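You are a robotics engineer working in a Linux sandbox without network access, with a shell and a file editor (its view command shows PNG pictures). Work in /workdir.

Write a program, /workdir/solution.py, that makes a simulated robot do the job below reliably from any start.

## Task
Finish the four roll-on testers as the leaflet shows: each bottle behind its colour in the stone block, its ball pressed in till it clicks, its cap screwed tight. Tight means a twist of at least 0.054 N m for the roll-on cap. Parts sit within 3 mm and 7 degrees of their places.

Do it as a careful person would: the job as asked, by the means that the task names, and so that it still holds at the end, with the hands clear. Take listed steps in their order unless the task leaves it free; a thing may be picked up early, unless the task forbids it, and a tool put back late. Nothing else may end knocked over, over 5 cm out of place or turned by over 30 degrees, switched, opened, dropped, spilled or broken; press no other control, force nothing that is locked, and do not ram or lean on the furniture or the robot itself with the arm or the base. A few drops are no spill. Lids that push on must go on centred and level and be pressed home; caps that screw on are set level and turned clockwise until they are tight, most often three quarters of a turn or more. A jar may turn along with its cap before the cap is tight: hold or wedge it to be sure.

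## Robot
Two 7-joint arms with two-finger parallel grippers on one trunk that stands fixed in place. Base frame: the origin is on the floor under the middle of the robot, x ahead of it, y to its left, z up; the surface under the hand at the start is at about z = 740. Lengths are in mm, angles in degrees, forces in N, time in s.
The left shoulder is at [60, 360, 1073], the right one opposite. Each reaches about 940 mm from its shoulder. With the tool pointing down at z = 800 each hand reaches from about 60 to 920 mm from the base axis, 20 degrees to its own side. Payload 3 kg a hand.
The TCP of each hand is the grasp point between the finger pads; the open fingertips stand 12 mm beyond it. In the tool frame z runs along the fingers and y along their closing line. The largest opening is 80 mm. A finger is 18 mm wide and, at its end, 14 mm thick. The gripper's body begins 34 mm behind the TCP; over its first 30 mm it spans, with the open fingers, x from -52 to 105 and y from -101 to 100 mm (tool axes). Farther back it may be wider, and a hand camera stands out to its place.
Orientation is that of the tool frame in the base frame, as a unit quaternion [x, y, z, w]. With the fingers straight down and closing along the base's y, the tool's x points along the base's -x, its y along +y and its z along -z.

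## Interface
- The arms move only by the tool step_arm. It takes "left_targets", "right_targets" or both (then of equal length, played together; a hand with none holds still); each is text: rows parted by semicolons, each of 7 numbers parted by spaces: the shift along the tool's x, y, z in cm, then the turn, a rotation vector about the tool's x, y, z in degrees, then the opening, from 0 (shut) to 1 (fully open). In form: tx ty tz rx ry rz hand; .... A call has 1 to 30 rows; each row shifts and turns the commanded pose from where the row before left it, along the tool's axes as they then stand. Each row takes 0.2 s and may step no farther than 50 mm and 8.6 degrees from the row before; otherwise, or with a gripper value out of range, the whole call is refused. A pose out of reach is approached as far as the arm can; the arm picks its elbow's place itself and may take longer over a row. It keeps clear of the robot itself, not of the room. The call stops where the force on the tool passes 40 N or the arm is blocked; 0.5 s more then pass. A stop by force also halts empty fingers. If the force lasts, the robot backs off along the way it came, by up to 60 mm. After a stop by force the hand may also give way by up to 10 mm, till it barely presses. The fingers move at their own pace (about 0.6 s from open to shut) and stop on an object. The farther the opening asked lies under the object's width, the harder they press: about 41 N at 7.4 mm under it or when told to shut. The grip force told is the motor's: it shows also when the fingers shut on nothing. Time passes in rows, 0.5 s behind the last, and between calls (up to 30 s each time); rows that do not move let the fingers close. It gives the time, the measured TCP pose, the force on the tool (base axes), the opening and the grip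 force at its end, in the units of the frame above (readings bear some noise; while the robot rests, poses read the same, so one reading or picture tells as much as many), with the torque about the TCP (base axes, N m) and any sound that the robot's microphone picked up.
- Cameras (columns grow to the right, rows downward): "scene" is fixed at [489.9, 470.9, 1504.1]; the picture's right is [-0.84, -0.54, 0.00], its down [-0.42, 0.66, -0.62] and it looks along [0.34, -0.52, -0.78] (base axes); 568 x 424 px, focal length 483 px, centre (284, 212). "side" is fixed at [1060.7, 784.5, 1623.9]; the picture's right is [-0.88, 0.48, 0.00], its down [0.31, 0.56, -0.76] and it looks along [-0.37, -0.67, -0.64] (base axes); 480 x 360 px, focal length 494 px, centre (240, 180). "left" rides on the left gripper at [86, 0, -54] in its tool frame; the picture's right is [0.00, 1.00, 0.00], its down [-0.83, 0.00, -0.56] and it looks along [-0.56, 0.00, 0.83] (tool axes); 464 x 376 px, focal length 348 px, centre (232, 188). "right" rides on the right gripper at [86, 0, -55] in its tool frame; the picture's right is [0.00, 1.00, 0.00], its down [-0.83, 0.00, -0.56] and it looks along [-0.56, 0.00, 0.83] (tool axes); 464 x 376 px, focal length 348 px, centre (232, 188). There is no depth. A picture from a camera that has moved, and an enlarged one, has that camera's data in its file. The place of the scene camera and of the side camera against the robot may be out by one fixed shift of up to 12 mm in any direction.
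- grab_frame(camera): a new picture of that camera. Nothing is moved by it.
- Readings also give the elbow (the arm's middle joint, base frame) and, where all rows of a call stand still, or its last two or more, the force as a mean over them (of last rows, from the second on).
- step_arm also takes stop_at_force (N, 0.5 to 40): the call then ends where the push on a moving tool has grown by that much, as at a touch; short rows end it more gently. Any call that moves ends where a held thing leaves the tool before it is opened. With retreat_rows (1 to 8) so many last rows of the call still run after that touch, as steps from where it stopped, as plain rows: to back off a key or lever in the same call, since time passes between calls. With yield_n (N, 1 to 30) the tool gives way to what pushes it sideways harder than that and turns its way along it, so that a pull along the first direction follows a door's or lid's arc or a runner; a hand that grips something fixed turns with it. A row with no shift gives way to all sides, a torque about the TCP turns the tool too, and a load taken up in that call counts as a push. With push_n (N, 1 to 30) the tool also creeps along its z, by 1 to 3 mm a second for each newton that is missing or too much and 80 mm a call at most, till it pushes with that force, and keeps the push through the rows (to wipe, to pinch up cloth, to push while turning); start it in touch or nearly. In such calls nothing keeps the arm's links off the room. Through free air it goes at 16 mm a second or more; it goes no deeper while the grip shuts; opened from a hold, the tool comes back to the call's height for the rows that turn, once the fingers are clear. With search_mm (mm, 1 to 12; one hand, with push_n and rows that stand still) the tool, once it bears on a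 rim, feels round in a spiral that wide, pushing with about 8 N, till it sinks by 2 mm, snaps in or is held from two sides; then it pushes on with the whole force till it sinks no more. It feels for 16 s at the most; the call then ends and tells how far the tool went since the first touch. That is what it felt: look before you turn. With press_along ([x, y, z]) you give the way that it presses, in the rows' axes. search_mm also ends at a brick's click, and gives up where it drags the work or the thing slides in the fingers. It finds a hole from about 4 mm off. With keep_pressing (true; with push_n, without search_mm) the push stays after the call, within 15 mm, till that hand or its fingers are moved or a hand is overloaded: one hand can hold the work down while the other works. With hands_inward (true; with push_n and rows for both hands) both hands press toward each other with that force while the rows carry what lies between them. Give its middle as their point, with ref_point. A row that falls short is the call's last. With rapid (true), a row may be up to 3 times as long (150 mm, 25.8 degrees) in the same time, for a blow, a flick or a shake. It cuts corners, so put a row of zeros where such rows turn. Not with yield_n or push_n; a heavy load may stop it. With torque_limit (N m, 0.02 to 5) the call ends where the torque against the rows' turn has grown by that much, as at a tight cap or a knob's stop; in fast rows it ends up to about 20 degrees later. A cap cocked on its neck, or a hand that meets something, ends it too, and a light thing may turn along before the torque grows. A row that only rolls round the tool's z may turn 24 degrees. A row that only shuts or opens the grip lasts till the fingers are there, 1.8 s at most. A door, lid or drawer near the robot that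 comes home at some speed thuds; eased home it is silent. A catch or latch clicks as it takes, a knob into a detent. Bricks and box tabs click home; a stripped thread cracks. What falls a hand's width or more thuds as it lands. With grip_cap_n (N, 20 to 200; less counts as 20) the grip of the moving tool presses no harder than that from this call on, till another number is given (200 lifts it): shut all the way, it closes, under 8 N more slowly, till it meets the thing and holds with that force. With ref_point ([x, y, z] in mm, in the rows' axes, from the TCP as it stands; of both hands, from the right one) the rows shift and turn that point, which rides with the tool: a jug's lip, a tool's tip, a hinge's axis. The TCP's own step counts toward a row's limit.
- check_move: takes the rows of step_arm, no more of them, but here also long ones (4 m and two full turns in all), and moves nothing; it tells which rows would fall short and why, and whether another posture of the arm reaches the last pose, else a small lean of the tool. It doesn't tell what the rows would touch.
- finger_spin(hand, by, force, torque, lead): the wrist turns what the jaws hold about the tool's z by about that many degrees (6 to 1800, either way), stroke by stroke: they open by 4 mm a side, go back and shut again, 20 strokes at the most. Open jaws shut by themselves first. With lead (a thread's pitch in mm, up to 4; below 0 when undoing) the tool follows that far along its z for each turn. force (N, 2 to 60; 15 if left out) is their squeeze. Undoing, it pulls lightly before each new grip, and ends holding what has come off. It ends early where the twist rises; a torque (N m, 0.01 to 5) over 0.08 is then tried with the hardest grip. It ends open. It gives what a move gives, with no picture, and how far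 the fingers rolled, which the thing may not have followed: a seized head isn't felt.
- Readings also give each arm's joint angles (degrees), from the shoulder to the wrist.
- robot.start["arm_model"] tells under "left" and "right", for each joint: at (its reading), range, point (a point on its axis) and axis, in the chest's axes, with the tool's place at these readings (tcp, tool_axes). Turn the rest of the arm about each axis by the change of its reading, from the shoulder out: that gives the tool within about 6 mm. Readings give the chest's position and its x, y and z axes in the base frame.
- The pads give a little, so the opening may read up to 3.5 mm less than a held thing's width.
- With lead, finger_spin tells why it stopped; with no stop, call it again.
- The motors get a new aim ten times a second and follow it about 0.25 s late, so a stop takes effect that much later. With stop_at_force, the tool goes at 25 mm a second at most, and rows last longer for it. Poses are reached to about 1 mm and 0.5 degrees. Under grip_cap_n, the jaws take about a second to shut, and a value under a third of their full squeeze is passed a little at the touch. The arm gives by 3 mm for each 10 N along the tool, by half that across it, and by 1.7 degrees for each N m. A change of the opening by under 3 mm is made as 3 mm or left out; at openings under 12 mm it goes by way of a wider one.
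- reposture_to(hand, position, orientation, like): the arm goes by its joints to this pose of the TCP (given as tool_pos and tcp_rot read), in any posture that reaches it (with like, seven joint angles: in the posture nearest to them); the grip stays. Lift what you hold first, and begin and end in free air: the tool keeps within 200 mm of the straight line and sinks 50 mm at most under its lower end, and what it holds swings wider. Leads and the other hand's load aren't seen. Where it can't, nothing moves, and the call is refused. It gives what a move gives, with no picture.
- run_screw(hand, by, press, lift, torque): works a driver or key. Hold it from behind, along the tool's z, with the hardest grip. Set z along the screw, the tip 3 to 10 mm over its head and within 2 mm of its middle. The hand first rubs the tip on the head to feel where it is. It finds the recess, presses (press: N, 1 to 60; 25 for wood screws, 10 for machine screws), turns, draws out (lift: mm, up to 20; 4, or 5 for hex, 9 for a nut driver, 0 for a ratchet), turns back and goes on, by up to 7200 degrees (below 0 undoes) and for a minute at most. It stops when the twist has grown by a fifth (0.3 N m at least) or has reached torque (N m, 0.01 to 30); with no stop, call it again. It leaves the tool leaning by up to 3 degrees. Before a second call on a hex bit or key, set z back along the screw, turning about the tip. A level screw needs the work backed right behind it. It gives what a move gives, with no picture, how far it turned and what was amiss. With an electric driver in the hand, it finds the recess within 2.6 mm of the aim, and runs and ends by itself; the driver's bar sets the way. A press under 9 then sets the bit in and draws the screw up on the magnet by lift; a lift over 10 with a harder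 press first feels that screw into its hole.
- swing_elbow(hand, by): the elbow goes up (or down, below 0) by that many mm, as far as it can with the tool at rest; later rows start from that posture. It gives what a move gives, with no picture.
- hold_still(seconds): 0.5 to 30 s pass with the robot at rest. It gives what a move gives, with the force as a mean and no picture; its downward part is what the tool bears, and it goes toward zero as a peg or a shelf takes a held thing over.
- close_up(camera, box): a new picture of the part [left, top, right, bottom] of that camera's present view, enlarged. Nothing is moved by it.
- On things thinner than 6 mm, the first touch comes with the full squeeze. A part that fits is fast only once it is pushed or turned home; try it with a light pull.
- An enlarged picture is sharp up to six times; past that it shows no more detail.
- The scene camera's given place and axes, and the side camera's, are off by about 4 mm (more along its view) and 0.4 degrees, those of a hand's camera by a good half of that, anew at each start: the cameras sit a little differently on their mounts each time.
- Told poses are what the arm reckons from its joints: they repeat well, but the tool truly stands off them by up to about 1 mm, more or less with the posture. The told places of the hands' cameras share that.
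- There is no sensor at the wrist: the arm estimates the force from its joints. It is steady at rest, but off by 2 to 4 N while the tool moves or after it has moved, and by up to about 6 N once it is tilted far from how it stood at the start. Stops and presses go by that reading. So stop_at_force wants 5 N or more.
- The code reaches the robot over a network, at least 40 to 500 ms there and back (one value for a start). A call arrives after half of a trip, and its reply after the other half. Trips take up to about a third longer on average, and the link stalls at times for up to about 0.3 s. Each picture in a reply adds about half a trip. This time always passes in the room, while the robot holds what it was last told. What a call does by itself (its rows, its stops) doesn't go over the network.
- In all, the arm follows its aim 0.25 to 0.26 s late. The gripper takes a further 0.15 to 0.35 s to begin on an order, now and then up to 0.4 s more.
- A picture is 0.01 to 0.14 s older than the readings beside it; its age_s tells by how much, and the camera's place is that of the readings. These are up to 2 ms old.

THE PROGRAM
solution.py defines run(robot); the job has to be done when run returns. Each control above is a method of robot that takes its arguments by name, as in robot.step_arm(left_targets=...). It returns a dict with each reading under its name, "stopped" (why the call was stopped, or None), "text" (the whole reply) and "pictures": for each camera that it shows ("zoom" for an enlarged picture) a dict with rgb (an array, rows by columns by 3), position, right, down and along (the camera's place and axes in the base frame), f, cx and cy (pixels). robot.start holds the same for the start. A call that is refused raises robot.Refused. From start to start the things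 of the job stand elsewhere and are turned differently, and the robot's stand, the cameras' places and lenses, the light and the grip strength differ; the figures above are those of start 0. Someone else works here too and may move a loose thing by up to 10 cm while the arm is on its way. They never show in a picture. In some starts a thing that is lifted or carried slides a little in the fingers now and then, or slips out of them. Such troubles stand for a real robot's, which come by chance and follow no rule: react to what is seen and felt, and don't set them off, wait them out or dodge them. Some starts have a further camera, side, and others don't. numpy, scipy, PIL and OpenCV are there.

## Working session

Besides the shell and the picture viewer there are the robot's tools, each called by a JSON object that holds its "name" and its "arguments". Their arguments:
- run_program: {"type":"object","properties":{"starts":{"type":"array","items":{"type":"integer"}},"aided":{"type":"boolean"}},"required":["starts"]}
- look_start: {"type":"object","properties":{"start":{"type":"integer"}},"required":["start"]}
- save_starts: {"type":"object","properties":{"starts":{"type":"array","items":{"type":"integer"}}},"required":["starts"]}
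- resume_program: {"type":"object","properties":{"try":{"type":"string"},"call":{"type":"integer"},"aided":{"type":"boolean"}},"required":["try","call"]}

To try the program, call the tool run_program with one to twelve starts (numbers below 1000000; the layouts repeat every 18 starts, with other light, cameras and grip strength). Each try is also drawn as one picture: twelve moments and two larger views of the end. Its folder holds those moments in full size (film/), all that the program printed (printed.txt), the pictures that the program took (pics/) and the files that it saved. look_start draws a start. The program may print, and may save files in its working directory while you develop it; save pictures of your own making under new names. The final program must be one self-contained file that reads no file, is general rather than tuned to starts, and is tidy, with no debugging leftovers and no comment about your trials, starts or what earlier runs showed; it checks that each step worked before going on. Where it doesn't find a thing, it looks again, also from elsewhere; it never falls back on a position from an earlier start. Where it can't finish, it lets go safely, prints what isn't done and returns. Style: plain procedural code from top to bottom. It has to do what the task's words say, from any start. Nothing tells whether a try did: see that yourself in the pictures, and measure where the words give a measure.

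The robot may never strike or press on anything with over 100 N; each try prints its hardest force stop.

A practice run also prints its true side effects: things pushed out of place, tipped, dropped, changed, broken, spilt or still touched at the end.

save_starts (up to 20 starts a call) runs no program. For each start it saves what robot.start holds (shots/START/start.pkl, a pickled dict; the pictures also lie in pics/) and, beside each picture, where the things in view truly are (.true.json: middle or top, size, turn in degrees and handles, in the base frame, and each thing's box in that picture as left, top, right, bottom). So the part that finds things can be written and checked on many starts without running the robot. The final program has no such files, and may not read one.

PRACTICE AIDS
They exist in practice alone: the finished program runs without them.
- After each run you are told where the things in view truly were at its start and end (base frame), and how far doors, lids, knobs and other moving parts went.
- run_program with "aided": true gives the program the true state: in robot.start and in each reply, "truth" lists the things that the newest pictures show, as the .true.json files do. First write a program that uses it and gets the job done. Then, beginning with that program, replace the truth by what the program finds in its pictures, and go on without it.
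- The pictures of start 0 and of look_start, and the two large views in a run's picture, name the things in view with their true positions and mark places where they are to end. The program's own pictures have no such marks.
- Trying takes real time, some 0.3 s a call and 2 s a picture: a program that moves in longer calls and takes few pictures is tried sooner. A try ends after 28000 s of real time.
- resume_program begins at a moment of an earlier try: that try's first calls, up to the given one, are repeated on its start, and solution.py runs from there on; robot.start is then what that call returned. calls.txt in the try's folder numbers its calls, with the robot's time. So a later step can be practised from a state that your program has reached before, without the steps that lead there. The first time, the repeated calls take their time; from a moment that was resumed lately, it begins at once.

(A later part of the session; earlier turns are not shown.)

```bash
cd /workdir && cat src/50_plan.py src/60_skills.py
```

```text
# ---------------------------------------------------------------- choosing how to hold a part

YAWS = np.arange(-240, 241, 15)
OPEN_BY = 14
BESIDE_GROOVE = 5  # A cap is held this far off the middle of the pads, whose groove can catch its ribs.


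def approach_opening(kind):
    return 2 * PARTS[kind]["radius"] + OPEN_BY


def pad_drop(tilt):
    """How far the fingertips reach under the TCP."""
    return 12 * np.cos(np.radians(tilt)) + 9 * abs(np.sin(np.radians(tilt)))


def grasp_pose(part, yaw, tilt):
    """The tool's pose round a part, and the load that this grip gives."""
    shape, pose = PARTS[part["kind"]], part["pose"].copy()
    if lies(part):
        turns = round((yaw - pose[3]) / 180)
        pose[3:] = pose[3] + 180 * turns, wrap(pose[4] * (-1) ** turns)
        point = to_base(pose, [0, 0, shape["grip"] - 4])[0]
        point[2] = max(point[2], pose[2] - shape["radius"] + pad_drop(tilt) + 2.5)
    else:
        pose[3] = yaw
        point = pose[:3] + [0, 0, shape["grip"]]
        if part["kind"] == "ball":
            point[2] += pad_drop(tilt) - pad_drop(0)
        elif part["kind"] == "cap" and abs(tilt) < 4:
            point += turn_of([0, 0, 0, yaw, 0]) @ [BESIDE_GROOVE, 0, 0]
    tool = np.array([*point, pose[3], tilt])
    return tool, dict(kind=part["kind"], offset=to_frame(tool, pose[:3]), tilt=pose[4] - tilt)


def release_pose(goal, load, yaw):
    """The tool's pose that brings a load to the goal."""
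    tool = np.array([0, 0, 0, yaw, wrap(goal[4] - load["tilt"])], float)
    tool[:3] = goal[:3] - to_base(tool, load["offset"])[0]
    return tool


def backed_off(poses, rise):
    """Poses drawn back along the fingers till they stand higher by rise."""
    axis = turn_of(poses)[..., 2]
    return poses + np.concatenate([axis * rise / axis[..., 2:], 0 * poses[..., 3:]], -1)


def look_rise(part):
    """How far over its grip the hand stands to look at a part."""
    return 50 if part["kind"] == "bottle" and not lies(part) else 38


def place_rise(kind):
    """How far over its place a held part waits while the hand looks."""
    return {"bottle": HOLE_DEPTH, "ball": STEM, "cap": 25}[kind] + 28


def sight_costs(world, waiting, part, but):
    """What it costs that the hand's camera sees a part past other things, or too steeply to see its side."""
    foot = np.append(part["pose"][:2], min(part["pose"][2], world["table"] + 35))
    sights = to_base(waiting, CAMERA @ FINGERS_DOWN) - foot
    lines = foot + sights * np.linspace(0.2, 0.7, 8)[:, None]
    hidden = sum(0.8 * np.maximum(12 - distance_to(thing, world["table"], lines), 0) for thing in obstacles(world, but))
    return hidden + (not lies(part)) * np.maximum(elevation(sights[:, 0]) - 64, 0)


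def pose_costs(rig, hand, world, poses, part, but, rise, load=None):
    """What speaks against each pose round a part (infinite where it cannot be), and against the view from over it."""
    waiting = backed_off(poses, rise)
    room = np.minimum(slack(rig, hand, poses), slack(rig, hand, waiting))
    costs = np.full((2, len(poses)), np.inf)
    inside = room > 0
    if inside.any():
        poses, waiting, opening = poses[inside], waiting[inside], approach_opening(part["kind"])
        gaps = np.minimum(clearances(rig, hand, world, poses, opening, but),
                          clearances(rig, hand, world, waiting, opening, but, load))
        if abs(poses[0, 4]) > 10:
            gaps = np.minimum(gaps, clearances(rig, hand, world, (poses + waiting) / 2, opening, but))
        tight = np.where(gaps > 1.8, 3 * np.maximum(20 / np.maximum(gaps, 1) - 1, 0), np.inf).sum(1)
        wound = SIDE[hand] * (poses[:, 3] - bearing(poses[:, :3] - rig["shoulder"][hand]))
        awkward = 0.4 * np.maximum(30 - room[inside], 0) + 0.01 * np.abs(wound)
        tilted = 0.15 * np.abs(poses[:, 4]) + 0.003 * poses[:, 4] ** 2
        failed = sum(12 * (apart(poses, pose) < 40) * (np.abs(poses[:, 3] - pose[3]) < 25) for pose in rig["shunned"])
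        costs[:, inside] = tight + awkward + tilted, sight_costs(world, waiting, part, but) + failed
    return costs


def grasp_options(rig, hand, world, part, tilts=None):
    """For each tilt and way of holding: the tool's poses, their costs and the load."""
    if lies(part):
        choices = [(part["pose"][3] + flip + np.array([-360, 0, 360]), tilt) for flip in (0, 180)
                   for tilt in tilts or range(-50, 36, 5)]
    else:
        choices = [(YAWS, tilt) for tilt in tilts or (0, 8, -8, 16, -16, 24, -24, 32, -32, 45, -45)]
    for yaws, tilt in choices:
        poses, loads = zip(*[grasp_pose(part, yaw, tilt) for yaw in yaws])
        costs = pose_costs(rig, hand, world, np.array(poses), part, [part], look_rise(part))
        if np.isfinite(costs).any():
            yield np.array(poses), costs, loads[0]


def release_options(rig, hand, world, load, goal, but):
    yaws = YAWS
    if abs(goal[4]) == 90:
        goal = facing_as(goal, load)
        yaws = goal[3] + np.array([-360, 0, 360])
    poses = np.array([release_pose(goal, load, yaw) for yaw in yaws])
    if abs(poses[0, 4]) > 65:
        return poses, np.full(len(poses), np.inf)
    placed = dict(kind=load["kind"], pose=goal)
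    return poses, pose_costs(rig, hand, world, poses, placed, but + [placed], place_rise(load["kind"]), load).sum(0)


def plans_for(rig, world, part, goals, tilts=None):
    """Ways to take the part to one of the goals, the best first."""
    plans = []
    for hand in HANDS:
        for grasps, grasp_costs, load in grasp_options(rig, hand, world, part, tilts):
            for goal in goals:
                releases, release_costs = release_options(rig, hand, world, load, goal, [part])
                costs = grasp_costs.sum(0)[:, None] + release_costs + 0.01 * np.abs(grasps[:, None, 3] - releases[:, 3])
                costs += 0.02 * np.maximum(-SIDE[hand] * (part["pose"][1] + goal[1]), 0)
                for _ in range(3):
                    i, j = np.unravel_index(costs.argmin(), costs.shape)
                    if np.isfinite(costs[i, j]):
                        plans.append(dict(cost=costs[i, j], hand=hand, grasp=grasps[i], release=releases[j],
                                          load=load, goal=goal))
                    costs[max(i - 1, 0):i + 2, max(j - 1, 0):j + 2] = np.inf
    return sorted(plans, key=lambda plan: plan["cost"])


def free_spots(world, part):
    """A few bare places with much room round them, well within reach."""
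    spots = world["bare"][(np.abs(world["bare"][:, 0] - 560) < 100) & (np.abs(world["bare"][:, 1]) < 340)]
    room = np.full(len(spots), 160.0)
    for thing in obstacles(world, [part]):
        local = np.abs(to_frame(thing["pose"], spots)[:, :2])
        room = np.minimum(room, np.linalg.norm(np.maximum(local - thing["half"], 0), axis=1) - thing["radius"])
    worth, chosen = room - 0.1 * apart(spots, part["pose"]), []
    while len(chosen) < 3 and len(spots) and worth.max() > 0:
        chosen.append(spots[worth.argmax()])
        worth[apart(spots, chosen[-1]) < 70] = 0
    return chosen


def halfway_goals(rig, world, part):
    """Places on the table from which a part is easier to take to its seat than from where it is."""
    shape = PARTS[part["kind"]]
    if not lies(part) and abs(part["pose"][4]) < 90:
        return [np.array([*spot + [0, 0, shape["length"] / 2], 0, 0]) for spot in free_spots(world, part)]
    if not lies(part):
        return [np.array([*spot + [0, 0, 15], 0, tilt]) for spot in free_spots(world, part) for tilt in (-110, 110)]
    rated = []
    rest = dict(world, loose=[each for each in world["loose"] if each is not part])
    for spot in free_spots(world, part):
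        for yaw in range(-180, 180, 30):
            laid = dict(part, pose=np.array([*spot + [0, 0, shape["radius"]], yaw, -90]))
            costs = [costs[0].min() for hand in HANDS for _, costs, load in grasp_options(rig, hand, rest, laid, [-40])
                     if abs(load["tilt"]) < 60]
            rated.append((min(costs, default=np.inf), laid["pose"]))
    return [pose for cost, pose in sorted(rated, key=lambda pair: pair[0])[:4] if np.isfinite(cost)]


def facing_as(goal, load):
    """A lying goal, written with the tilt that the load has."""
    same = goal[4] * load["tilt"] > 0
    return goal if same else goal * [1, 1, 1, 1, -1] + [0, 0, 0, 180, 0]


def first_reachable(rig, world, part, plans):
    for plan in plans[:8]:
        hand, kind = plan["hand"], part["kind"]
        park(rig, other(hand), world)
        look, waiting = backed_off(plan["grasp"], look_rise(part)), backed_off(plan["release"], place_rise(kind))
        way = route(rig, hand, world, tool_pose(rig, hand), look) + [plan["grasp"]]
        way += route(rig, hand, world, plan["grasp"], waiting, plan["load"]) + [plan["release"]]
        if can_reach(rig, hand, way):
            return plan
    return None


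def choose_plan(rig, world, part, seat):
    """Straight to the seat where that is easy, else by way of the table."""
    direct = plans_for(rig, world, part, [seat])
    plan = first_reachable(rig, world, part, [plan for plan in direct if plan["cost"] < 60 or part.get("shifted")])
    if plan is None:
        tilts = None if abs(part["pose"][4]) > 135 else (0, -15, 15, -30)
        plan = first_reachable(rig, world, part, plans_for(rig, world, part, halfway_goals(rig, world, part), tilts))
    plan = plan or first_reachable(rig, world, part, [plan for plan in direct if plan["cost"] >= 60])
    if plan is None:
        raise Trouble(f"no hand has room to take the {part['kind']}")
    return plan


def best_arc(rig, world, part, counts):
    """Chooses an arc of so many poses round a part in the block.

    Gives the hand, the arc in clockwise order, and the pose over it with the best view."""
    arcs = []
    for hand in HANDS:
        far = apart(tool_pose(rig, hand), part["pose"]) > 150
        for poses, costs, _ in grasp_options(rig, hand, world, part):
            for count in counts:
                room, sight = np.lib.stride_tricks.sliding_window_view(costs, count, 1)
                totals = room.max(1) + sight.min(1) + 200 / count + 3 * far
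                first = totals.argmin()
                look = backed_off(poses[first + sight[first].argmin()], look_rise(part))
                arcs.append((totals[first], hand, poses[first:first + count][::-1], look))
    for cost, hand, arc, look in sorted(arcs, key=lambda arc: arc[0])[:24:3]:
        if np.isfinite(cost):
            park(rig, other(hand), world)
            if can_reach(rig, hand, route(rig, hand, world, tool_pose(rig, hand), look) + [arc[0], arc[-1]]):
                return hand, arc, look
    raise Trouble(f"no hand has room round the {part['kind']}")
# ---------------------------------------------------------------- looking round

SURVEY_POSES = [(600, 150, 340, 0, -22), (460, 190, 340, 0, 0), PARKED]
FURTHER_POSES = [(520, 60, 260, -30, -35), (500, 330, 300, 20, -35), (660, 300, 280, 0, -15), (660, 40, 240, -40, -15)]


def take_view(rig, hand, around=None):
    """A new view from the hand's camera; with around, an enlarged one of the 40 mm round that point of a view."""
    robot, tool, opening = rig["robot"], tool_pose(rig, hand), reading(rig, hand, "opening")
    if around is None:
        picture = robot.grab_frame(camera=hand)["pictures"][hand]
        if rig["tint"][hand] is None:
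            rig["tint"][hand] = wood_tint([picture])
        return make_view(picture, rig["mount"][hand], rig["tint"][hand], tool, opening)
    view, point = around
    size = np.array(view["open"].shape[::-1])
    half = size / size[1] * max(25 * view["focal"] / np.linalg.norm(point - view["position"]), 35)
    middle = np.clip(project(view, point), half, size - half)
    picture = robot.close_up(camera=hand, box=[int(edge) for edge in (*middle - half, *middle + half)])["pictures"]["zoom"]
    return make_view(picture, rig["mount"][hand], None, tool, opening)


def views_from(rig, hand, world, poses):
    """Views from those of the poses that the hand can safely take."""
    park(rig, other(hand), world)
    rig["opening"][hand] = 80.0
    views = []
    for pose in poses:
        if slack(rig, hand, pose) > 0 and clearances(rig, hand, world, pose, 80).min() > 12:
            if can_reach(rig, hand, route(rig, hand, world, tool_pose(rig, hand), pose)):
                travel(rig, hand, world, pose, tolerance=5)
                views.append(take_view(rig, hand))
    return views


def set_up_camera(rig, hand, world, far_views):
    """Finds how the camera really sits on the hand, from views of the block all round."""
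    block = world["block"]
    outward = bearing(block[:3] - rig["shoulder"][hand])
    poses = [backed_off(np.array([*block[:3], outward + SIDE[hand] * turn, tilt]), 112)
             for turn, tilt in ((70, 0), (0, 22), (0, -18), (-80, 0), (-150, -15), (-160, 0))]
    mount, block = fit_mount(views_from(rig, hand, world, poses) + far_views, block)
    rig["mount"][hand] = mount
    return block[2] - BLOCK_SIZE[2]


def survey(rig, world):
    """Finds everything on the table, looking from further places while something is missing."""
    views = {hand: [] for hand in HANDS}
    for poses in (SURVEY_POSES, FURTHER_POSES):
        for hand in sorted(HANDS, key=lambda hand: abs(tool_pose(rig, hand)[1])):
            views[hand] += views_from(rig, hand, world, [mirrored(hand, world, pose) for pose in poses])
        sight = find_furniture(sum(views.values(), []), world)
        if world["block"] is None:
            continue
        if not world["set_up"]:
            world["table"] = np.mean([set_up_camera(rig, hand, world, views[hand]) for hand in HANDS[::-1]])
            world["set_up"] = True
            views = {hand: [mounted(view, rig["mount"][hand]) for view in views[hand]] for hand in HANDS}
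            sight = find_furniture(sum(views.values(), []), world)
        find_parts(sight, world)
        if missing_parts(world) <= 0 and world["leaflet"] is not None:
            return
    if world["block"] is None:
        raise Trouble("the block is nowhere to be seen")


def examine(rig, hand, world, part):
    """Takes a close look at a loose part and corrects its pose, a cap's ends included."""
    view = take_view(rig, hand)
    pose, quality = locate(view, part, part["colour"] or part["kind"], 9, ground(world, part["pose"][None, :3])[0] - 0.5)
    if quality < 0.4:
        world["doubted"].append(part["pose"])
        raise Trouble(f"the {part['kind']} is not where it was seen")
    if part["kind"] == "cap" and upturned(view, pose) > -0.4:
        view = take_view(rig, hand, (view, pose[:3]))
        pose = fit(view, dict(part, pose=pose), (1, 1, 0.3, 3 * lies(part), 0), (1, 0.6))[0]
        if upturned(view, pose) > (0 if lies(part) else 0.4):
            pose[4] = wrap(pose[4] + 180)
    part["pose"] = pose


def is_flat(view, world, slot):
    """Whether a view meets a hole at too low an angle to tell its distance."""
    return elevation(view["position"] - to_base(world["block"], HOLES[slot])[0]) < 42
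< truncated lines 301-313 >
...shows:
        world["block"] = pose
    return shows


def sight_bottle(view, world, slot):
    """The pose of a bottle in the block, from a close view. A flat view only tells how far it stands to the side."""
    flat = is_flat(view, world, slot)
    if not flat:
        sight_block(view, world)
    seat = seat_pose(world, slot, "bottle")
    nearer = [part for part in fitted_parts(world) if apart(part["pose"], seat) > 6 and
              apart(part["pose"], view["position"]) < apart(seat, view["position"])]
    over = [part for part in fitted_parts(world) if apart(part["pose"], seat) < 6 and part["kind"] != "bottle"]
    pose, quality = locate(without([view], nearer + over, 2)[0], dict(kind="bottle", pose=seat),
                           COLOURS[slot] + " in block", 4 - flat, world["block"][2] + 1)
    if flat:
        across = np.cross(view["position"] - seat[:3], [0, 0, 1])
        return seat + np.append(across, [0, 0]) * (quality > 0.45) * ((pose - seat)[:3] @ across) / (across @ across)
    if quality < 0.35:
        raise Trouble("the bottle is not where it was seen")
    return pose


# ---------------------------------------------------------------- handling parts

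def downward(rig, hand):
    return Rotation.from_quat(reading(rig, hand, "tcp_rot")).inv().apply([0, 0, -1]).round(4).tolist()


def feel_to(rig, hand, pose, force):
    """Goes slowly toward a pose till something is felt; tells whether it was."""
    stopped = play(rig, hand, rows_along(rig, hand, between(tool_pose(rig, hand), [pose], 5, 2)), stop_at_force=force)
    check_hold(rig, hand)
    return bool(stopped)


def press(rig, hand, force, rows, **options):
    """Plays rows while pushing straight down, then eases the push off."""
    play(rig, hand, rows, push_n=force, press_along=downward(rig, hand), **options)
    if force > 10:
        play(rig, hand, still(5), push_n=1.5, press_along=downward(rig, hand))
    check_hold(rig, hand)


def holds(rig, hand, kind):
    return -5 < reading(rig, hand, "opening") - 2 * PARTS[kind]["radius"] < 1.5


def check_hold(rig, hand):
    load = rig["load"][hand]
    if load is not None and not holds(rig, hand, load["kind"]):
        raise Trouble(f"the {load['kind']} is not in the fingers")


def lift(rig, hand, rise):
    stopped = play(rig, hand, rows_up(rig, hand, rise, 12))
    check_hold(rig, hand)
    if stopped:
        raise Trouble(f"the {hand} arm was stopped: {stopped}")


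def close_on(rig, hand, grasp, load):
    """Brings the open fingers round a part and shuts them on it."""
    if feel_to(rig, hand, grasp, 8) and np.linalg.norm((tool_pose(rig, hand) - grasp)[:3]) > 3:
        raise Trouble(f"the fingers met something on the way to the {load['kind']}")
    set_opening(rig, hand, 0)
    rig["load"][hand] = load
    check_hold(rig, hand)


def let_go(rig, hand):
    kind, rig["load"][hand] = rig["load"][hand]["kind"], None
    set_opening(rig, hand, approach_opening(kind))


def shed_cap(rig, hand):
    """Lets go of a cap on its bottle and sinks a little. A rib jammed in a pad holds the hand up till it is pushed off."""
    top = tool_pose(rig, hand)[2]
    rig["load"][hand], rig["opening"][hand] = None, approach_opening("cap")
    for depth in (3, 6, 9, 12):
        play(rig, hand, still(2) + rows_up(rig, hand, -3, 1.5))
        if top - tool_pose(rig, hand)[2] > 0.6 * depth:
            return
    raise Trouble("the cap hangs on a finger")


def pick_up(rig, world, part, seat):
    """Takes a loose part off its place; gives the plan for it."""
    for _ in range(4):
        plan = choose_plan(rig, world, part, seat)
        hand, planned = plan["hand"], part["pose"]
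        rig["opening"][hand] = approach_opening(part["kind"])
        travel(rig, hand, world, backed_off(plan["grasp"], look_rise(part)), tolerance=2)
        examine(rig, hand, world, part)
        if apart(part["pose"], planned) < 4 and np.abs(wrap(part["pose"] - planned)[3:]).max() < 8:
            break
    else:
        raise Trouble(f"the {part['kind']} shows in another pose at each look")
    grasp, load = grasp_pose(part, *plan["grasp"][3:])
    move(rig, hand, [backed_off(grasp, look_rise(part) - 8)])
    close_on(rig, hand, grasp, load)
    world["loose"] = [each for each in world["loose"] if each is not part]
    lift(rig, hand, 15)
    return plan


def sight_load(rig, hand, view):
    """Corrects the pose of the part in the fingers from a view of it; gives the view without that part."""
    tool, load = tool_pose(rig, hand), rig["load"][hand]
    pose = slid_pose(view, tool, load)
    rig["load"][hand] = dict(load, offset=to_frame(tool, pose[:3]), tilt=pose[4] - tool[4])
    return without([view], [dict(kind=load["kind"], pose=pose)], 3)[0]


def set_down(rig, hand, world, part, goal, release):
    """Puts the held part on the table."""
    travel(rig, hand, world, backed_off(release, place_rise(part["kind"])), tolerance=2)
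    sight_load(rig, hand, take_view(rig, hand))
    load = rig["load"][hand]
    release = release_pose(facing_as(goal, load) if abs(goal[4]) == 90 else goal, load, release[3])
    move(rig, hand, [release + UP * 10], tolerance=2)
    feel_to(rig, hand, release - UP * 4, 5)
    let_go(rig, hand)
    move(rig, hand, [backed_off(tool_pose(rig, hand), look_rise(part))], tolerance=3)
    world["loose"].append(dict(part, pose=goal, shifted=True))


def aim(rig, hand, world, slot, yaw):
    """Holds the part over its seat and looks at both; gives the tool's pose that would bring it home."""
    kind = rig["load"][hand]["kind"]
    seat = seat_pose(world, slot, kind)
    for _ in range(3):
        waiting = backed_off(release_pose(seat, rig["load"][hand], yaw), place_rise(kind))
        travel(rig, hand, world, waiting, tolerance=2)
        view = sight_load(rig, hand, take_view(rig, hand))
        if kind != "bottle":
            seat[:2] = sight_bottle(view, world, slot)[:2]
        elif is_flat(view, world, slot) or sight_block(view, world):
            seat = seat_pose(world, slot, kind)
        else:
            raise Trouble("the block is not where it was seen")
        release = release_pose(seat, rig["load"][hand], yaw)
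        if np.abs(backed_off(release, place_rise(kind)) - waiting).max() < 5:
            return release
    raise Trouble(f"the {kind} does not come to rest over its place")


def put_in(rig, hand, world, slot, yaw):
    """Lowers the held part into or onto its seat, feeling round for the way in where it meets a rim."""
    kind = rig["load"][hand]["kind"]
    entry, inside = {"bottle": (HOLE_DEPTH, 11), "ball": (STEM, 5.5), "cap": (25, THREAD_RISE + 3)}[kind]
    for search in (3, 5, 7):
        release = aim(rig, hand, world, slot, yaw)
        move(rig, hand, [release + UP * (entry + 12), release + UP * (entry + 5)], tolerance=0.6)
        if not feel_to(rig, hand, release - UP * 7, 6):
            lift(rig, hand, entry + 20)
            raise Trouble(f"the {kind} finds nothing to rest on")
        if tool_pose(rig, hand)[2] - release[2] > inside:
            press(rig, hand, 9, still(2), search_mm=search)
        if tool_pose(rig, hand)[2] - release[2] < inside:
            return
        lift(rig, hand, entry + 20)
    raise Trouble(f"the {kind} does not go into its place")


def bring(rig, world, kind, slot):
    """Takes a loose part of this kind to a slot and presses it in; gives the hand, which then stands over it."""
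    for _ in range(4):
        parts = [part for part in world["loose"] if part["kind"] == kind and part["colour"] in (None, COLOURS[slot])]
        if not parts:
            raise Trouble(f"no {kind} is to be seen")
        seat = seat_pose(world, slot, kind)
        part = min(parts, key=lambda part: apart(part["pose"], seat) + 300 * lies(part) - 1000 * ("shifted" in part))
        plan = pick_up(rig, world, part, seat)
        hand = plan["hand"]
        if plan["goal"] is seat:
            break
        set_down(rig, hand, world, part, plan["goal"], plan["release"])
    else:
        raise Trouble(f"the {kind} cannot be brought to its place")
    rig["clicked"] = False
    put_in(rig, hand, world, slot, plan["release"][3])
    world["stacks"][slot][kind] = THREAD_RISE if kind == "cap" else 0
    if kind == "cap":
        shed_cap(rig, hand)
    else:
        press(rig, hand, {"bottle": 12, "ball": 28}[kind], still(5))
        let_go(rig, hand)
    lift(rig, hand, 12)
    move(rig, hand, [backed_off(tool_pose(rig, hand), 38)], tolerance=3)
    return hand


def sits_home(rig, hand, world, kind, slot):
    """Looks whether the bottle stands in its hole, or whether a ball that has clicked shows on it."""
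    view = take_view(rig, hand)
    bottle = sight_bottle(view, world, slot)
    if kind == "bottle":
        return apart(bottle, seat_pose(world, slot, kind)) < 2.5
    ball = bottle + UP * (PARTS["ball"]["seat"] - PARTS["bottle"]["seat"])
    return rig["clicked"] and match([view], "ball on bottle", ball[None])[0] > 0.5


def look_from(rig, hand, world, look, slot):
    """Takes the hand to a pose over a bottle in the block; gives the bottle's pose and the view."""
    travel(rig, hand, world, look, tolerance=2)
    view = take_view(rig, hand)
    return sight_bottle(view, world, slot), view


def tap(rig, hand, look, bottle, kind, force):
    """Presses shut fingertips on the top part of a tester; gives how far that stands over its seat."""
    top = bottle[2] + PARTS[kind]["seat"] - PARTS["bottle"]["seat"] + PARTS[kind]["length"] / 2
    touch = np.array([*bottle[:2], top + pad_drop(look[4]), *look[3:]])
    set_opening(rig, hand, 0)
    move(rig, hand, [touch + UP * 20], tolerance=1)
    touched = feel_to(rig, hand, touch - UP * 9, 5)
    if touched and force:
        press(rig, hand, force, still(6))
    rise = tool_pose(rig, hand)[2] - touch[2]
    lift(rig, hand, 25)
    if not touched:
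        raise Trouble(f"the {kind} is not in its place")
    return rise


def push_home(rig, world, kind, slot):
    """Presses a bottle or a ball down that may stand too high in its place."""
    part = dict(kind=kind, pose=seat_pose(world, slot, kind))
    hand, _, look = best_arc(rig, world, part, [1])
    rig["opening"][hand] = approach_opening(kind)
    bottle, _ = look_from(rig, hand, world, look, slot)
    rise = tap(rig, hand, look, bottle, kind, 30)
    if abs(rise) > 2.5:
        raise Trouble(f"the {kind} stands {rise:.1f} mm off its height")


def label_shades(view, pose):
    """The colours round the side of a bottle's label that faces the camera."""
    angles = np.radians(bearing(to_frame(pose, view["position"])) + np.arange(-70, 71, 10))
    points = np.stack(np.broadcast_arrays(10 * np.cos(angles), 10 * np.sin(angles), np.arange(-12, 10)[:, None]), -1)
    return view["surfaces"][(*pixels_of(view, to_base(pose, points)), SURFACES.index("pale"))].mean(0)


def turn_cap(rig, hand, arc, bottle, angle, force):
    """Turns a cap clockwise, stroke by stroke, while pressing its bottle on the seat to keep that from turning."""
    cap = dict(kind="cap", pose=bottle + UP * (PARTS["cap"]["seat"] - PARTS["bottle"]["seat"] + 1))
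    strokes = int(np.ceil(angle / (arc[0, 3] - arc[-1, 3])))
    yaws = arc[0, 3] - np.linspace(0, angle / strokes, int(angle / strokes / 8) + 2)
    poses, loads = zip(*[grasp_pose(cap, yaw, arc[0, 4]) for yaw in yaws])
    move(rig, hand, [backed_off(poses[0], look_rise(cap) - 8)])
    for stroke in range(strokes):
        if stroke:
            move(rig, hand, [tool_pose(rig, hand) + UP * 5, poses[0] + UP * 3], tolerance=2.5)
        close_on(rig, hand, poses[0], loads[0])
        press(rig, hand, force, rows_along(rig, hand, poses[1:] + tool_pose(rig, hand) - poses[0]))
        if tool_pose(rig, hand)[3] > yaws[-1] + 10:
            raise Trouble("the hand was held up while it turned the cap")
        shed_cap(rig, hand)
    lift(rig, hand, 32)


def screw_tight(rig, world, slot):
    """A cap is tight when it is down and a further turn drags the pressed bottle round with it."""
    part = dict(kind="cap", pose=seat_pose(world, slot, "cap"))
    hand, arc, look = best_arc(rig, world, part, range(4, 17))
    rig["opening"][hand] = approach_opening("cap")
    bottle, _ = look_from(rig, hand, world, look, slot)
    turn_cap(rig, hand, arc, bottle, THREAD_TURN, 7)
    bottle, view = look_from(rig, hand, world, look, slot)
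    for _ in range(6):
        before = label_shades(view, bottle)
        turn_cap(rig, hand, arc, bottle, 130, 25)
        bottle, view = look_from(rig, hand, world, look, slot)
        if np.abs(label_shades(view, bottle) - before).sum() > 2.5:
            break
    else:
        raise Trouble("the cap does not come to a stop")
    rise = tap(rig, hand, look, bottle, "cap", 0)
    if rise > 2.5:
        raise Trouble(f"the cap stands {rise:.1f} mm too high")


def finish(rig, world, kind, slot):
    """Does one step for one tester and checks it."""
    hand = None if kind in world["stacks"][slot] else bring(rig, world, kind, slot)
    if kind == "cap":
        screw_tight(rig, world, slot)
    elif hand is None or not sits_home(rig, hand, world, kind, slot):
        push_home(rig, world, kind, slot)


def free_hands(rig, world):
    """Puts down what a hand still holds, and lifts both hands clear."""
    for hand in HANDS:
        load = rig["load"][hand]
        if load is not None and holds(rig, hand, load["kind"]):
            part = dict(kind=load["kind"], colour=None, pose=held_pose(tool_pose(rig, hand), load))
            if not any(apart(part["pose"], fitted["pose"]) < 6 and fitted["kind"] == part["kind"] for fitted in fitted_parts(world)):
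                lay_aside(rig, hand, world, part)
        if rig["load"][hand] is not None:
            let_go(rig, hand)
        rise = world["table"] + 150 - tool_pose(rig, hand)[2]
        if rise > 0:
            play(rig, hand, rows_up(rig, hand, rise, 20))


def lay_aside(rig, hand, world, part):
    """Puts the held part on a bare place, standing or lying as the grip allows."""
    load, shape = rig["load"][hand], PARTS[part["kind"]]
    options = []
    for spot in free_spots(world, part):
        goals = [np.array([*spot + [0, 0, shape["length"] / 2], 0, tilt]) for tilt in (0, 180)]
        goals += [np.array([*spot + [0, 0, shape["radius"]], yaw, 90]) for yaw in range(-180, 180, 45)]
        for goal in goals:
            poses, costs = release_options(rig, hand, world, load, goal, [])
            options.append((costs.min(), goal, poses[costs.argmin()]))
    for cost, goal, release in sorted(options, key=lambda option: option[0])[:6]:
        way = route(rig, hand, world, tool_pose(rig, hand), backed_off(release, place_rise(part["kind"])), load)
        if np.isfinite(cost) and can_reach(rig, hand, way + [release]):
            set_down(rig, hand, world, part, goal, release)
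            return
    raise Trouble(f"there is no place to put the {part['kind']} down")
```

```bash
cd /workdir && cat src/70_run.py dev/log.py dev/p.sh dev/tw.py dev/build.py
```

```text
# ---------------------------------------------------------------- the job

def run(robot):
    rig = make_rig(robot)
    world = dict(table=740.0, block=None, holder=None, leaflet=None, loose=[], doubted=[], bare=np.zeros((0, 3)),
                 stacks=[{} for _ in COLOURS], done=set(), set_up=False)
    known = False
    for kind in PARTS:
        for slot, colour in enumerate(COLOURS):
            earlier = list(PARTS)[:list(PARTS).index(kind)]
            for _ in range(5 if all((each, slot) in world["done"] for each in earlier) else 0):
                try:
                    if not known:
                        free_hands(rig, world)
                        survey(rig, world)
                    known = False
                    finish(rig, world, kind, slot)
                except (Trouble, robot.Refused) as trouble:
                    print(f"{colour} tester, {kind}: {trouble}")
                    rig["shunned"] += [tool_pose(rig, hand) for hand in HANDS]
                    continue
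                world["done"].add((kind, slot))
                world["stacks"][slot][kind] = 0
                known = True
                break
    try:
        free_hands(rig, world)
        for hand in HANDS:
            park(rig, hand, world)
    except (Trouble, robot.Refused) as trouble:
        print(f"while clearing the hands: {trouble}")
    undone = [f"{colour} {kind}" for kind in PARTS for slot, colour in enumerate(COLOURS) if (kind, slot) not in world["done"]]
    print("Not done: " + ", ".join(undone) if undone else "All four testers are finished.")
import pickle,sys,traceback,copy
np.set_printoptions(precision=1,suppress=True,linewidth=200)
LOG=[]; CTX={}; TROUBLES=[]
_print=print
def print(*a,**k):
    if a and isinstance(a[0],str) and (' tester, ' in a[0] or a[0].startswith(('Not done','All four','while'))) and 'sep' not in k: TROUBLES.append('#%d %s'%(CTX['spy'].n,a[0][:110]))
    _print(*a,**k)
class Spy:
    def __init__(s,r): s.r=r; s.start=r.start; s.Refused=r.Refused; s.n=0; s.truth=r.start.get('truth')
    def __getattr__(s,name):
        f=getattr(s.r,name)
        def call(**k):
            s.n+=1; r=f(**k); s.last=r
            if r.get('truth') is not None: s.truth=r['truth']
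            if 'right_elbow' in r and r['right_elbow'][1]<CTX.get('elb',(0,))[0]: CTX['elb']=r['right_elbow'][1],s.n
            fr=[x.name for x in traceback.extract_stack()[:-1] if x.name not in('call','play','run','_run','<module>','wrapped')][-3:]
            if name in('grab_frame','close_up'):
                rig=CTX['rig']; h=k['camera']; w=CTX.get('world')
                LOG.append(dict(tag=fr[-2],n=s.n,hand=h,zoom=name=='close_up',pic=r['pictures']['zoom' if name=='close_up' else h],truth=r.get('truth'),tool=tool_pose(rig,h),opening=float(reading(rig,h,'opening')),load=copy.deepcopy(rig['load'][h]),mount=rig['mount'][h].copy(),tint=rig['tint'][h],world=copy.deepcopy({a:b for a,b in w.items() if a!='bare'})))
                ld=rig['load'][h]
                if ld is not None and r.get('truth'):
                    hp=held_pose(tool_pose(rig,h),ld); t=nearest(hp,ld['kind'])
                    if t: print('    held: true-believed in tool frame',to_frame(tool_pose(rig,h),np.array(t['centre']))-ld['offset'],'tilt',t['tilt'],'believed %.0f'%hp[4])
            elif name=='step_arm':
                h='left' if 'left_targets' in k else 'right'
                if 'shed_cap' in fr:
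                    CTX['shed']=CTX.get('shed',0)+1
                    if CTX['shed']>1: TROUBLES.append('#%d stuck cap %s'%(s.n,r[h+'_ft_force'])); print('  STUCK',s.n,r[h+'_tool_pos'],r[h+'_ft_force'])
                else: CTX['shed']=0
                opt={a:b for a,b in k.items() if 'targets' not in a and a!='press_along'}
                if (opt and k.get('push_n')!=1.5 and 'close_on' not in fr and 'turn_cap' not in fr) or r['stopped'] or r.get('heard') or VERBOSE: print('  #%d %.0fs %s %s'%(s.n,r['clock'],'>'.join(fr),h[0]),opt or '',r[h+'_tool_pos'],'F',r[h+'_ft_force'],'g',r[h+'_opening'],(r['stopped'] or '')[:110],r.get('heard') or '')
            elif name=='reposture_to': print('  #%d reposture'%s.n,k['hand'],'j3 %.0f'%(18-2*k['like'][2]),'->',r[k['hand']+'_joint angles'],r['stopped'] or '')
            elif name=='check_move' and 'fall short' in r['text']: print('  #%d check_move:'%s.n,r['text'][:170])
            return r
        return call
VERBOSE=False
def nearest(pose,kind):
    T=[t for t in (CTX['spy'].truth or []) if (true_part(t) or {}).get('kind')==kind]
    return min(T,key=lambda t:np.linalg.norm(np.array(t['centre'])-pose[:3])) if T else None
def watch(name,after):
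    f=globals()[name]
    def wrapped(*a,**k):
        r=f(*a,**k); after(r,*a,**k); return r
    globals()[name]=wrapped
def vs(pose,kind):
    t=nearest(pose,kind); return 'err %s tilt %s'%(pose[:3]-t['centre'],t['tilt']) if t else ''
watch('make_rig',lambda r,*a:CTX.update(rig=r))
_free=free_hands
def free_hands(rig,world): CTX['world']=world; return _free(rig,world)
watch('survey',lambda r,rig,w:print('#%d SURVEY table %.1f'%(CTX['spy'].n,w['table']),'block',w['block'],'holder',w['holder'],'leaflet',w['leaflet'],'missing',missing_parts(w),w['stacks'],'\n     ',*['%s%s'%(p['colour'] or p['kind'],p['pose'].round().astype(int)) for p in w['loose']]))
watch('set_up_camera',lambda r,rig,h,*a:print('mount',h,rig['mount'][h],'table %.1f'%r))
watch('choose_plan',lambda p,rig,w,part,seat:print('#%d plan'%CTX['spy'].n,part['colour'] or part['kind'],p['hand'],'cost %.0f'%p['cost'],p['grasp'],p['release'],'' if p['goal'] is seat else 'RELAY'))
watch('best_arc',lambda r,*a:print('#%d arc'%CTX['spy'].n,r[0],r[1][0],r[1][-1,3],'look',r[2][3]))
watch('locate',lambda r,v,p,name,*a:print('    locate',name,r[0],'moved',(r[0]-p['pose'])[:4],'q %.2f'%r[1],vs(r[0],p['kind'])))
watch('upturned',lambda r,*a:print('    upturned %.2f'%r))
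watch('slid_pose',lambda r,v,tool,ld:np.abs(r-held_pose(tool,ld)).max()>0.01 and print('    SLID',to_frame(tool*[1,1,1,1,0],r[:3])-to_frame(tool*[1,1,1,1,0],held_pose(tool,ld)[:3]),r[4]-held_pose(tool,ld)[4],vs(r,ld['kind'])))
watch('sight_block',lambda r,v,w:print('    block',r,w['block']))

watch('aim',lambda r,*a:print('    release',r))
watch('sits_home',lambda r,rig,h,w,kind,slot:print('    sits_home',kind,slot,r))
watch('tap',lambda r,rig,h,look,b,kind,f:print('    tap',kind,'rise %.1f'%r,'tilt',look[4],'true z',(nearest(b+UP*39,kind) or {}).get('centre')))
watch('look_from',lambda r,*a:(lambda c,b:c and b and print('    cap-bottle yaw %d'%wrap(c['yaw']-b['yaw']),'bottle yaw',b['yaw'],'cap z',c['centre'][2]))(nearest(r[0]+UP*39,'cap'),nearest(r[0],'bottle')))
watch('label_shades',lambda r,*a:print('    label',(r*10).astype(int)))
_run=run
def run(robot):
    spy=CTX['spy']=Spy(robot)
    try: _run(spy)
    except Exception: traceback.print_exc(file=sys.stdout)
    print('elbow min y',CTX.get('elb'))
    print('calls',spy.n)
    pickle.dump(dict(log=LOG),open('data.pkl','wb'))
    print('-'*2600); print(*TROUBLES[-6:],sep='\n')
#!/bin/bash
# p.sh RUN [from-regex]
grep -v '^\.*$' /workdir/runs/$1/printed.txt | grep -v 'close_on>feel_to.*g [0-9.]* *$' | sed -e "s/the force on the tool changed.*/touch/; s/stopped in row [0-9]* ([a-z]* hand): //; s/; the commanded.*//; s/{'stop_at_force': \([0-9]*\)}/sf\1/; s/{'push_n': \([0-9]*\)}/p\1/; s/finish>//; s/bring>//; s/  */ /g" | awk -v r="${2:-.}" '$0~r{f=1} f' | cut -c1-${3:-170}
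NAMES={'lave':'purple','mint':'green','cale':'orange','rose':'pink'}
def true_part(t):
    n=t['name']; c=np.array(t['centre'],float)
    pose=np.array([*c,t['yaw'],-t['tilt']],float)
    if 'roll-on bottle' in n: return dict(kind='bottle',colour=NAMES[n[:4]],pose=pose)
    if n=='roller ball': return dict(kind='ball',colour=None,pose=pose)
    if n=='roll-on cap': return dict(kind='cap',colour=None,pose=pose)
def true_world(T):
    w=dict(table=740.,block=None,holder=None,leaflet=None,loose=[],stacks=[{} for _ in range(4)])
    for t in T:
        n=t['name']; c=np.array(t['centre'],float); p=true_part(t)
        if p:
            if p['kind']=='cap' and p['pose'][2]<760: p['pose'][2]=750.4 if t['tilt']>45 else 754.5
            w['loose'].append(p)
        elif 'block' in n: w['block']=np.array([*c[:2],768,t['yaw'],0])
        elif 'holder' in n: w['holder']=np.array([*c[:2],762,t['yaw'],0])
        elif 'leaflet' in n: w['leaflet']=np.array([*to_base([*c[:2],740,t['yaw'],0],[0,-96.5,0])[0],t['yaw'],0])
    return w
import sys,glob
def build(extra=(),out='solution.py',skip=()):
    parts=[open(f).read().rstrip('\n') for f in sorted(glob.glob('/workdir/src/*.py')) if not any(k in f for k in skip)]+[open(f).read().rstrip('\n') for f in extra]
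    open('/workdir/'+out,'w').write('\n\n\n'.join(parts)+'\n')
if __name__=='__main__': build(sys.argv[1:])
```

{"name": "run_program", "arguments": {"starts": [0,1,3,6], "aided": true}}

```text
start 0: the program ran to its end; ended at 1160 s after 689 calls; force stops 0; side effects: none; picture: runs/031_start0/film.png
truly, at the start (base frame, mm): stone tester block middle [747.0, -18.0, 754.0], turned 163.0 degrees; lavender roll-on bottle middle [591.0, 225.0, 775.0], turned -124.0 degrees; mint roll-on bottle middle [668.0, 86.0, 775.0], turned 167.0 degrees; calendula roll-on bottle middle [820.0, 174.0, 775.0], turned -43.0 degrees; rose roll-on bottle middle [677.0, 146.0, 775.0], turned -85.0 degrees; roller ball middle [794.0, -127.0, 765.0], turned -95.0 degrees; roll-on cap middle [729.0, -119.0, 754.0], turned -89.0 degrees; roller ball middle [790.0, -172.0, 765.0], turned -95.0 degrees; roll-on cap middle [715.0, -171.0, 754.0], turned -114.0 degrees; roller ball middle [786.0, -217.0, 765.0], turned -95.0 degrees; roll-on cap middle [602.0, 21.0, 750.0], turned -34.0 degrees; roller ball middle [783.0, -262.0, 765.0], turned -95.0 degrees; roll-on cap middle [575.0, -85.0, 750.0], turned -116.0 degrees; roller ball holder middle [788.0, -194.0, 751.0], turned -95.0 degrees
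truly, at the end (base frame, mm): stone tester block middle [747.0, -18.0, 754.0], turned 163.0 degrees; lavender roll-on bottle middle [810.0, -47.0, 785.0], turned -21.0 degrees; mint roll-on bottle middle [765.0, -34.0, 785.0], turned -134.0 degrees; calendula roll-on bottle middle [722.0, -21.0, 785.0], turned -174.0 degrees; rose roll-on bottle middle [678.0, -7.0, 785.0], turned 9.0 degrees; roller ball middle [810.0, -47.0, 823.0], turned -35.0 degrees; roll-on cap middle [810.0, -47.0, 824.0], turned -44.0 degrees; roller ball middle [765.0, -34.0, 823.0], turned -23.0 degrees; roll-on cap middle [765.0, -34.0, 824.0], turned -10.0 degrees; roll-on cap middle [722.0, -21.0, 824.0], turned 96.0 degrees; roller ball middle [678.0, -7.0, 823.0], turned 0.0 degrees; roll-on cap middle [678.0, -7.0, 824.0], turned -134.0 degrees
------------------------------------------------------------------------------------------------------------------------------------------------------------------------------------------------------------------------------------------------------------------------------------------------------------------------------------------------------------------------------------------------------------------------------------------------------------------------------------------------------------------------------------------------------------------------------------------------------------------------------------------------------------------------------------------------------------------------------------------------------------------------------------------------------------------------------------------------------------------------------------------------------------------------------------------------------------------------------------------------------------------------------------------------------------------------------------------------------------------------------------------------------------------------------------------------------------------------------------------------------------------------------------------------------------------------------------------------------------------------------------------------------------------------------------------------------------------------------------------------------------------------------------------------------------------------------------------------------------------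-----------------------------------------------------------------------------------------------------------------------------------------------------------------------------------------------------------------------------------------------------------------------------------------------------------------------------------------------------------------------------------------------------------------------------------------------------------------------------------------------------------------------------------------------------------------------------------------------------------------------------------------------------------------------------------------------------------------------------------------------------------------------------------------------------------------------------------------------------------------------------------
#436 orange tester, cap: the cap is not where it was seen
#689 All four testers are finished.

start 1: the program ran to its end; ended at 1250 s after 674 calls; force stops 0; side effects: none; picture: runs/031_start1/film.png
truly, at the start (base frame, mm): stone tester block middle [611.0, 34.0, 754.0], turned 65.0 degrees; lavender roll-on bottle middle [487.0, 150.0, 775.0], turned -132.0 degrees; mint roll-on bottle middle [681.0, 226.0, 775.0], turned -98.0 degrees; calendula roll-on bottle middle [539.0, 206.0, 775.0], turned 115.0 degrees; rose roll-on bottle middle [630.0, 212.0, 775.0], turned -50.0 degrees; roller ball middle [680.0, -151.0, 765.0], turned -86.0 degrees; roll-on cap middle [545.0, -102.0, 754.0], turned -96.0 degrees; roller ball middle [683.0, -196.0, 765.0], turned -86.0 degrees; roll-on cap middle [651.0, -98.0, 754.0], turned -78.0 degrees; roller ball middle [685.0, -241.0, 765.0], turned -86.0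 degrees; roll-on cap middle [504.0, -39.0, 750.0], turned -6.0 degrees; roller ball middle [688.0, -286.0, 765.0], turned -86.0 degrees; roll-on cap middle [598.0, -153.0, 750.0], turned -62.0 degrees; roll-on tester leaflet middle [827.0, 85.0, 873.0], turned -90.0 degrees; roller ball holder middle [684.0, -219.0, 751.0], turned -86.0 degrees
truly, at the end (base frame, mm): stone tester block middle [610.0, 34.0, 754.0], turned 64.0 degrees; lavender roll-on bottle middle [571.0, -23.0, 785.0], turned 57.0 degrees; mint roll-on bottle middle [590.0, 17.0, 785.0], turned -76.0 degrees; calendula roll-on bottle middle [610.0, 60.0, 785.0], turned 176.0 degrees; rose roll-on bottle middle [630.0, 101.0, 785.0], turned -172.0 degrees; roller ball middle [571.0, -23.0, 823.0], turned 133.0 degrees; roll-on cap middle [571.0, -23.0, 824.0], turned 109.0 degrees; roller ball middle [590.0, 17.0, 823.0], turned 12.0 degrees; roll-on cap middle [590.0, 17.0, 824.0], turned 5.0 degrees; roller ball middle [610.0, 60.0, 823.0], turned 20.0 degrees; roll-on cap middle [610.0, 60.0, 824.0], turned -104.0 degrees; roller ball middle [630.0, 101.0, 823.0], turned 167.0 degrees; roll-on cap middle [630.0, 101.0, 824.0], turned -7.0 degrees; roller ball holder middle [684.0, -219.0, 751.0], turned -86.0 degrees
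------------------------------------------------------------------------------------------------------------------------------------------------------------------------------------------------------------------------------------------------------------------------------------------------------------------------------------------------------------------------------------------------------------------------------------------------------------------------------------------------------------------------------------------------------------------------------------------------------------------------------------------------------------------------------------------------------------------------------------------------------------------------------------------------------------------------------------------------------------------------------------------------------------------------------------------------------------------------------------------------------------------------------------------------------------------------------------------------------------------------------------------------------------------------------------------------------------------------------------------------------------------------------------------------------------------------------------------------------------------------------------------------------------------------------------------------------------------------------------------------------------------------------------------------------------------------------------------------------------------------------------------------------------------------------------------------------------------------------------------------------------------------------------------------------------------------------------------------------------------------------------------------------------------------------------------------------------------------------------------------------------------------------------------------------------------------------------------------------------------------------------------------------------------------------------------------------------------------------------------------------------------------------------------------------------------------------------------------------------------------------------------------------------------------------------------------------------------------------------------------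---------------------------------------------------------------
#674 All four testers are finished.

start 3: the program ran to its end; ended at 1178 s after 726 calls; force stops 1, the hardest at 44 N; side effects: none; picture: runs/031_start3/film.png
truly, at the start (base frame, mm): stone tester block middle [572.0, 5.0, 754.0], turned 4.0 degrees; lavender roll-on bottle middle [638.0, 323.0, 775.0], turned -96.0 degrees; mint roll-on bottle middle [650.0, 110.0, 775.0], turned -90.0 degrees; calendula roll-on bottle middle [520.0, 137.0, 775.0], turned -43.0 degrees; rose roll-on bottle middle [658.0, 240.0, 775.0], turned 67.0 degrees; roller ball middle [683.0, -74.0, 765.0], turned -92.0 degrees; roll-on cap middle [619.0, -103.0, 754.0], turned -68.0 degrees; roller ball middle [682.0, -119.0, 765.0], turned -92.0 degrees; roll-on cap middle [577.0, -96.0, 754.0], turned -96.0 degrees; roller ball middle [681.0, -164.0, 765.0], turned -92.0 degrees; roll-on cap middle [495.0, -130.0, 754.0], turned -100.0 degrees; roller ball middle [679.0, -209.0, 765.0], turned -92.0 degrees; roll-on cap middle [540.0, -208.0, 750.0], turned -110.0 degrees; roller ball holder middle [681.0, -141.0, 751.0], turned -92.0 degrees; roll-on tester leaflet middle [853.0, 77.0, 873.0], turned -96.0 degrees
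truly, at the end (base frame, mm): stone tester block middle [570.0, 5.0, 754.0], turned 4.0 degrees; lavender roll-on bottle middle [507.0, -192.0, 750.0], turned -172.0 degrees; mint roll-on bottle middle [546.0, 14.0, 785.0], turned 145.0 degrees; calendula roll-on bottle middle [592.0, 17.0, 785.0], turned -158.0 degrees; rose roll-on bottle middle [638.0, 19.0, 785.0], turned -59.0 degrees; roll-on cap middle [546.0, 14.0, 824.0], turned -121.0 degrees; roll-on cap middle [513.0, -235.0, 750.0], turned -172.0 degrees; roll-on cap middle [592.0, 17.0, 824.0], turned -157.0 degrees; roll-on cap middle [638.0, 19.0, 824.0], turned 9.0 degrees; sage spray bottle middle [530.0, 561.0, 786.0], turned -90.0 degrees; nettle dropper bottle middle [596.0, 561.0, 791.0], turned -112.0 degrees; cayenne pill bottle middle [530.0, 627.0, 775.0], turned -101.0 degrees; ginger pill bottle middle [662.0, 561.0, 775.0], turned -79.0 degrees; hawthorn spray bottle middle [596.0, 627.0, 786.0], turned -68.0 degrees
---------------------------------------------------------------------------------------------------------------------------------------------------------------------------------------------------------------------------------------------------------------------------------------------------------------------------------------------------------------------------------------------------------------------------------------------------------------------------------------------------------------------------------------------------------------------------------------------------------------------------------------------------------------------------------------------------------------------------------------------------------------------------------------------------------------------------------------------------------------------------------------------------------------------------------------------------------------------------------------------------------------------------------------------------------------------------------------------------------------------------------------------------------------------------------------------------------------------------------------------------------------------------------------------------------------------------------------------------------------------------------------------------------------------------------------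--------------------------------------------------------------------------------------------------------------------------------------------------------------------------------------------------------------------------------------------------------------------------------------------------------------------------------------------------------------------------------------------------------------------------------------------------------------------------------------------------------------------------------------------------------------------------------------------------------------------------------------------------------------------------------------------------------------------------------------------------------------------------
#294 purple tester, cap: the right arm was stopped: stopped in row 11 (right hand): the force on the tool passed it
#322 purple tester, cap: the fingers met something on the way to the cap
#361 purple tester, cap: the bottle is not where it was seen
#402 purple tester, cap: the bottle is not where it was seen
#672 stuck cap [0.2, -0.2, -1.5]
#726 Not done: purple cap

start 6: the program ran to its end; ended at 1131 s after 644 calls; force stops 0; side effects: none; picture: runs/031_start6/film.png
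truly, at the start (base frame, mm): stone tester block middle [588.0, 26.0, 754.0], turned -68.0 degrees; lavender roll-on bottle middle [468.0, 246.0, 775.0], turned -152.0 degrees; mint roll-on bottle middle [678.0, 199.0, 775.0], turned -123.0 degrees; calendula roll-on bottle middle [589.0, 158.0, 775.0], turned -95.0 degrees; rose roll-on bottle middle [559.0, 237.0, 775.0], turned -38.0 degrees; roller ball middle [697.0, -76.0, 765.0], turned -84.0 degrees; roll-on cap middle [513.0, -119.0, 754.0], turned -90.0 degrees; roller ball middle [701.0, -120.0, 765.0], turned -84.0 degrees; roll-on cap middle [511.0, -187.0, 750.0], turned 3.0 degrees; roller ball middle [706.0, -165.0, 765.0], turned -84.0 degrees; roll-on cap middle [443.0, -97.0, 750.0], turned -106.0 degrees; roller ball middle [711.0, -210.0, 765.0], turned -84.0 degrees; roll-on cap middle [560.0, -221.0, 754.0], turned -115.0 degrees; roller ball holder middle [704.0, -143.0, 751.0], turned -84.0 degrees; roll-on tester leaflet middle [862.0, 79.0, 873.0], turned -94.0 degrees; sage spray bottle middle [530.0, 561.0, 786.0], turned -90.0 degrees
truly, at the end (base frame, mm): stone tester block middle [589.0, 26.0, 754.0], turned -68.0 degrees; lavender roll-on bottle middle [572.0, 93.0, 785.0], turned 53.0 degrees; mint roll-on bottle middle [589.0, 51.0, 785.0], turned -12.0 degrees; calendula roll-on bottle middle [607.0, 9.0, 785.0], turned -180.0 degrees; rose roll-on bottle middle [625.0, -34.0, 785.0], turned -156.0 degrees; roll-on cap middle [572.0, 93.0, 824.0], turned 144.0 degrees; roll-on cap middle [625.0, -34.0, 824.0], turned 136.0 degrees; roll-on cap middle [607.0, 9.0, 824.0], turned 86.0 degrees; roll-on cap middle [589.0, 51.0, 824.0], turned 86.0 degrees; sage spray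 bottle middle [530.0, 561.0, 786.0], turned -90.0 degrees; nettle dropper bottle middle [596.0, 561.0, 791.0], turned -112.0 degrees; ginger pill bottle middle [662.0, 561.0, 775.0], turned -79.0 degrees
-----------------------------------------------------------------------------------------------------------------------------------------------------------------------------------------------------------------------------------------------------------------------------------------------------------------------------------------------------------------------------------------------------------------------------------------------------------------------------------------------------------------------------------------------------------------------------------------------------------------------------------------------------------------------------------------------------------------------------------------------------------------------------------------------------------------------------------------------------------------------------------------------------------------------------------------------------------------------------------------------------------------------------------------------------------------------------------------------------------------------------------------------------------------------------------------------------------------------------------------------------------------------------------------------------------------------------------------------------------------------------------------------------------------------------------------------------------------------------------------------------------------------------------------------------------------------------------------------------------------------------------------------------------------------------------------------------------------------------------------------------------------------------------------------------------------------------------------------------------------------------------------------------------------------------------------------------------------------------------------------------------------------------------------------------------------------------------------------------------------------------------------------------------------------------------------------------------------------------------------------------------------------------------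--------------------------------------------------------------------------------------------------------------------------------------------
#262 stuck cap [-2.0, 1.0, 15.3]
#263 stuck cap [-0.3, 0.9, 2.3]
#535 stuck cap [0.5, 1.8, 9.2]
#536 stuck cap [-0.4, 0.8, 1.8]
#644 All four testers are finished.
```

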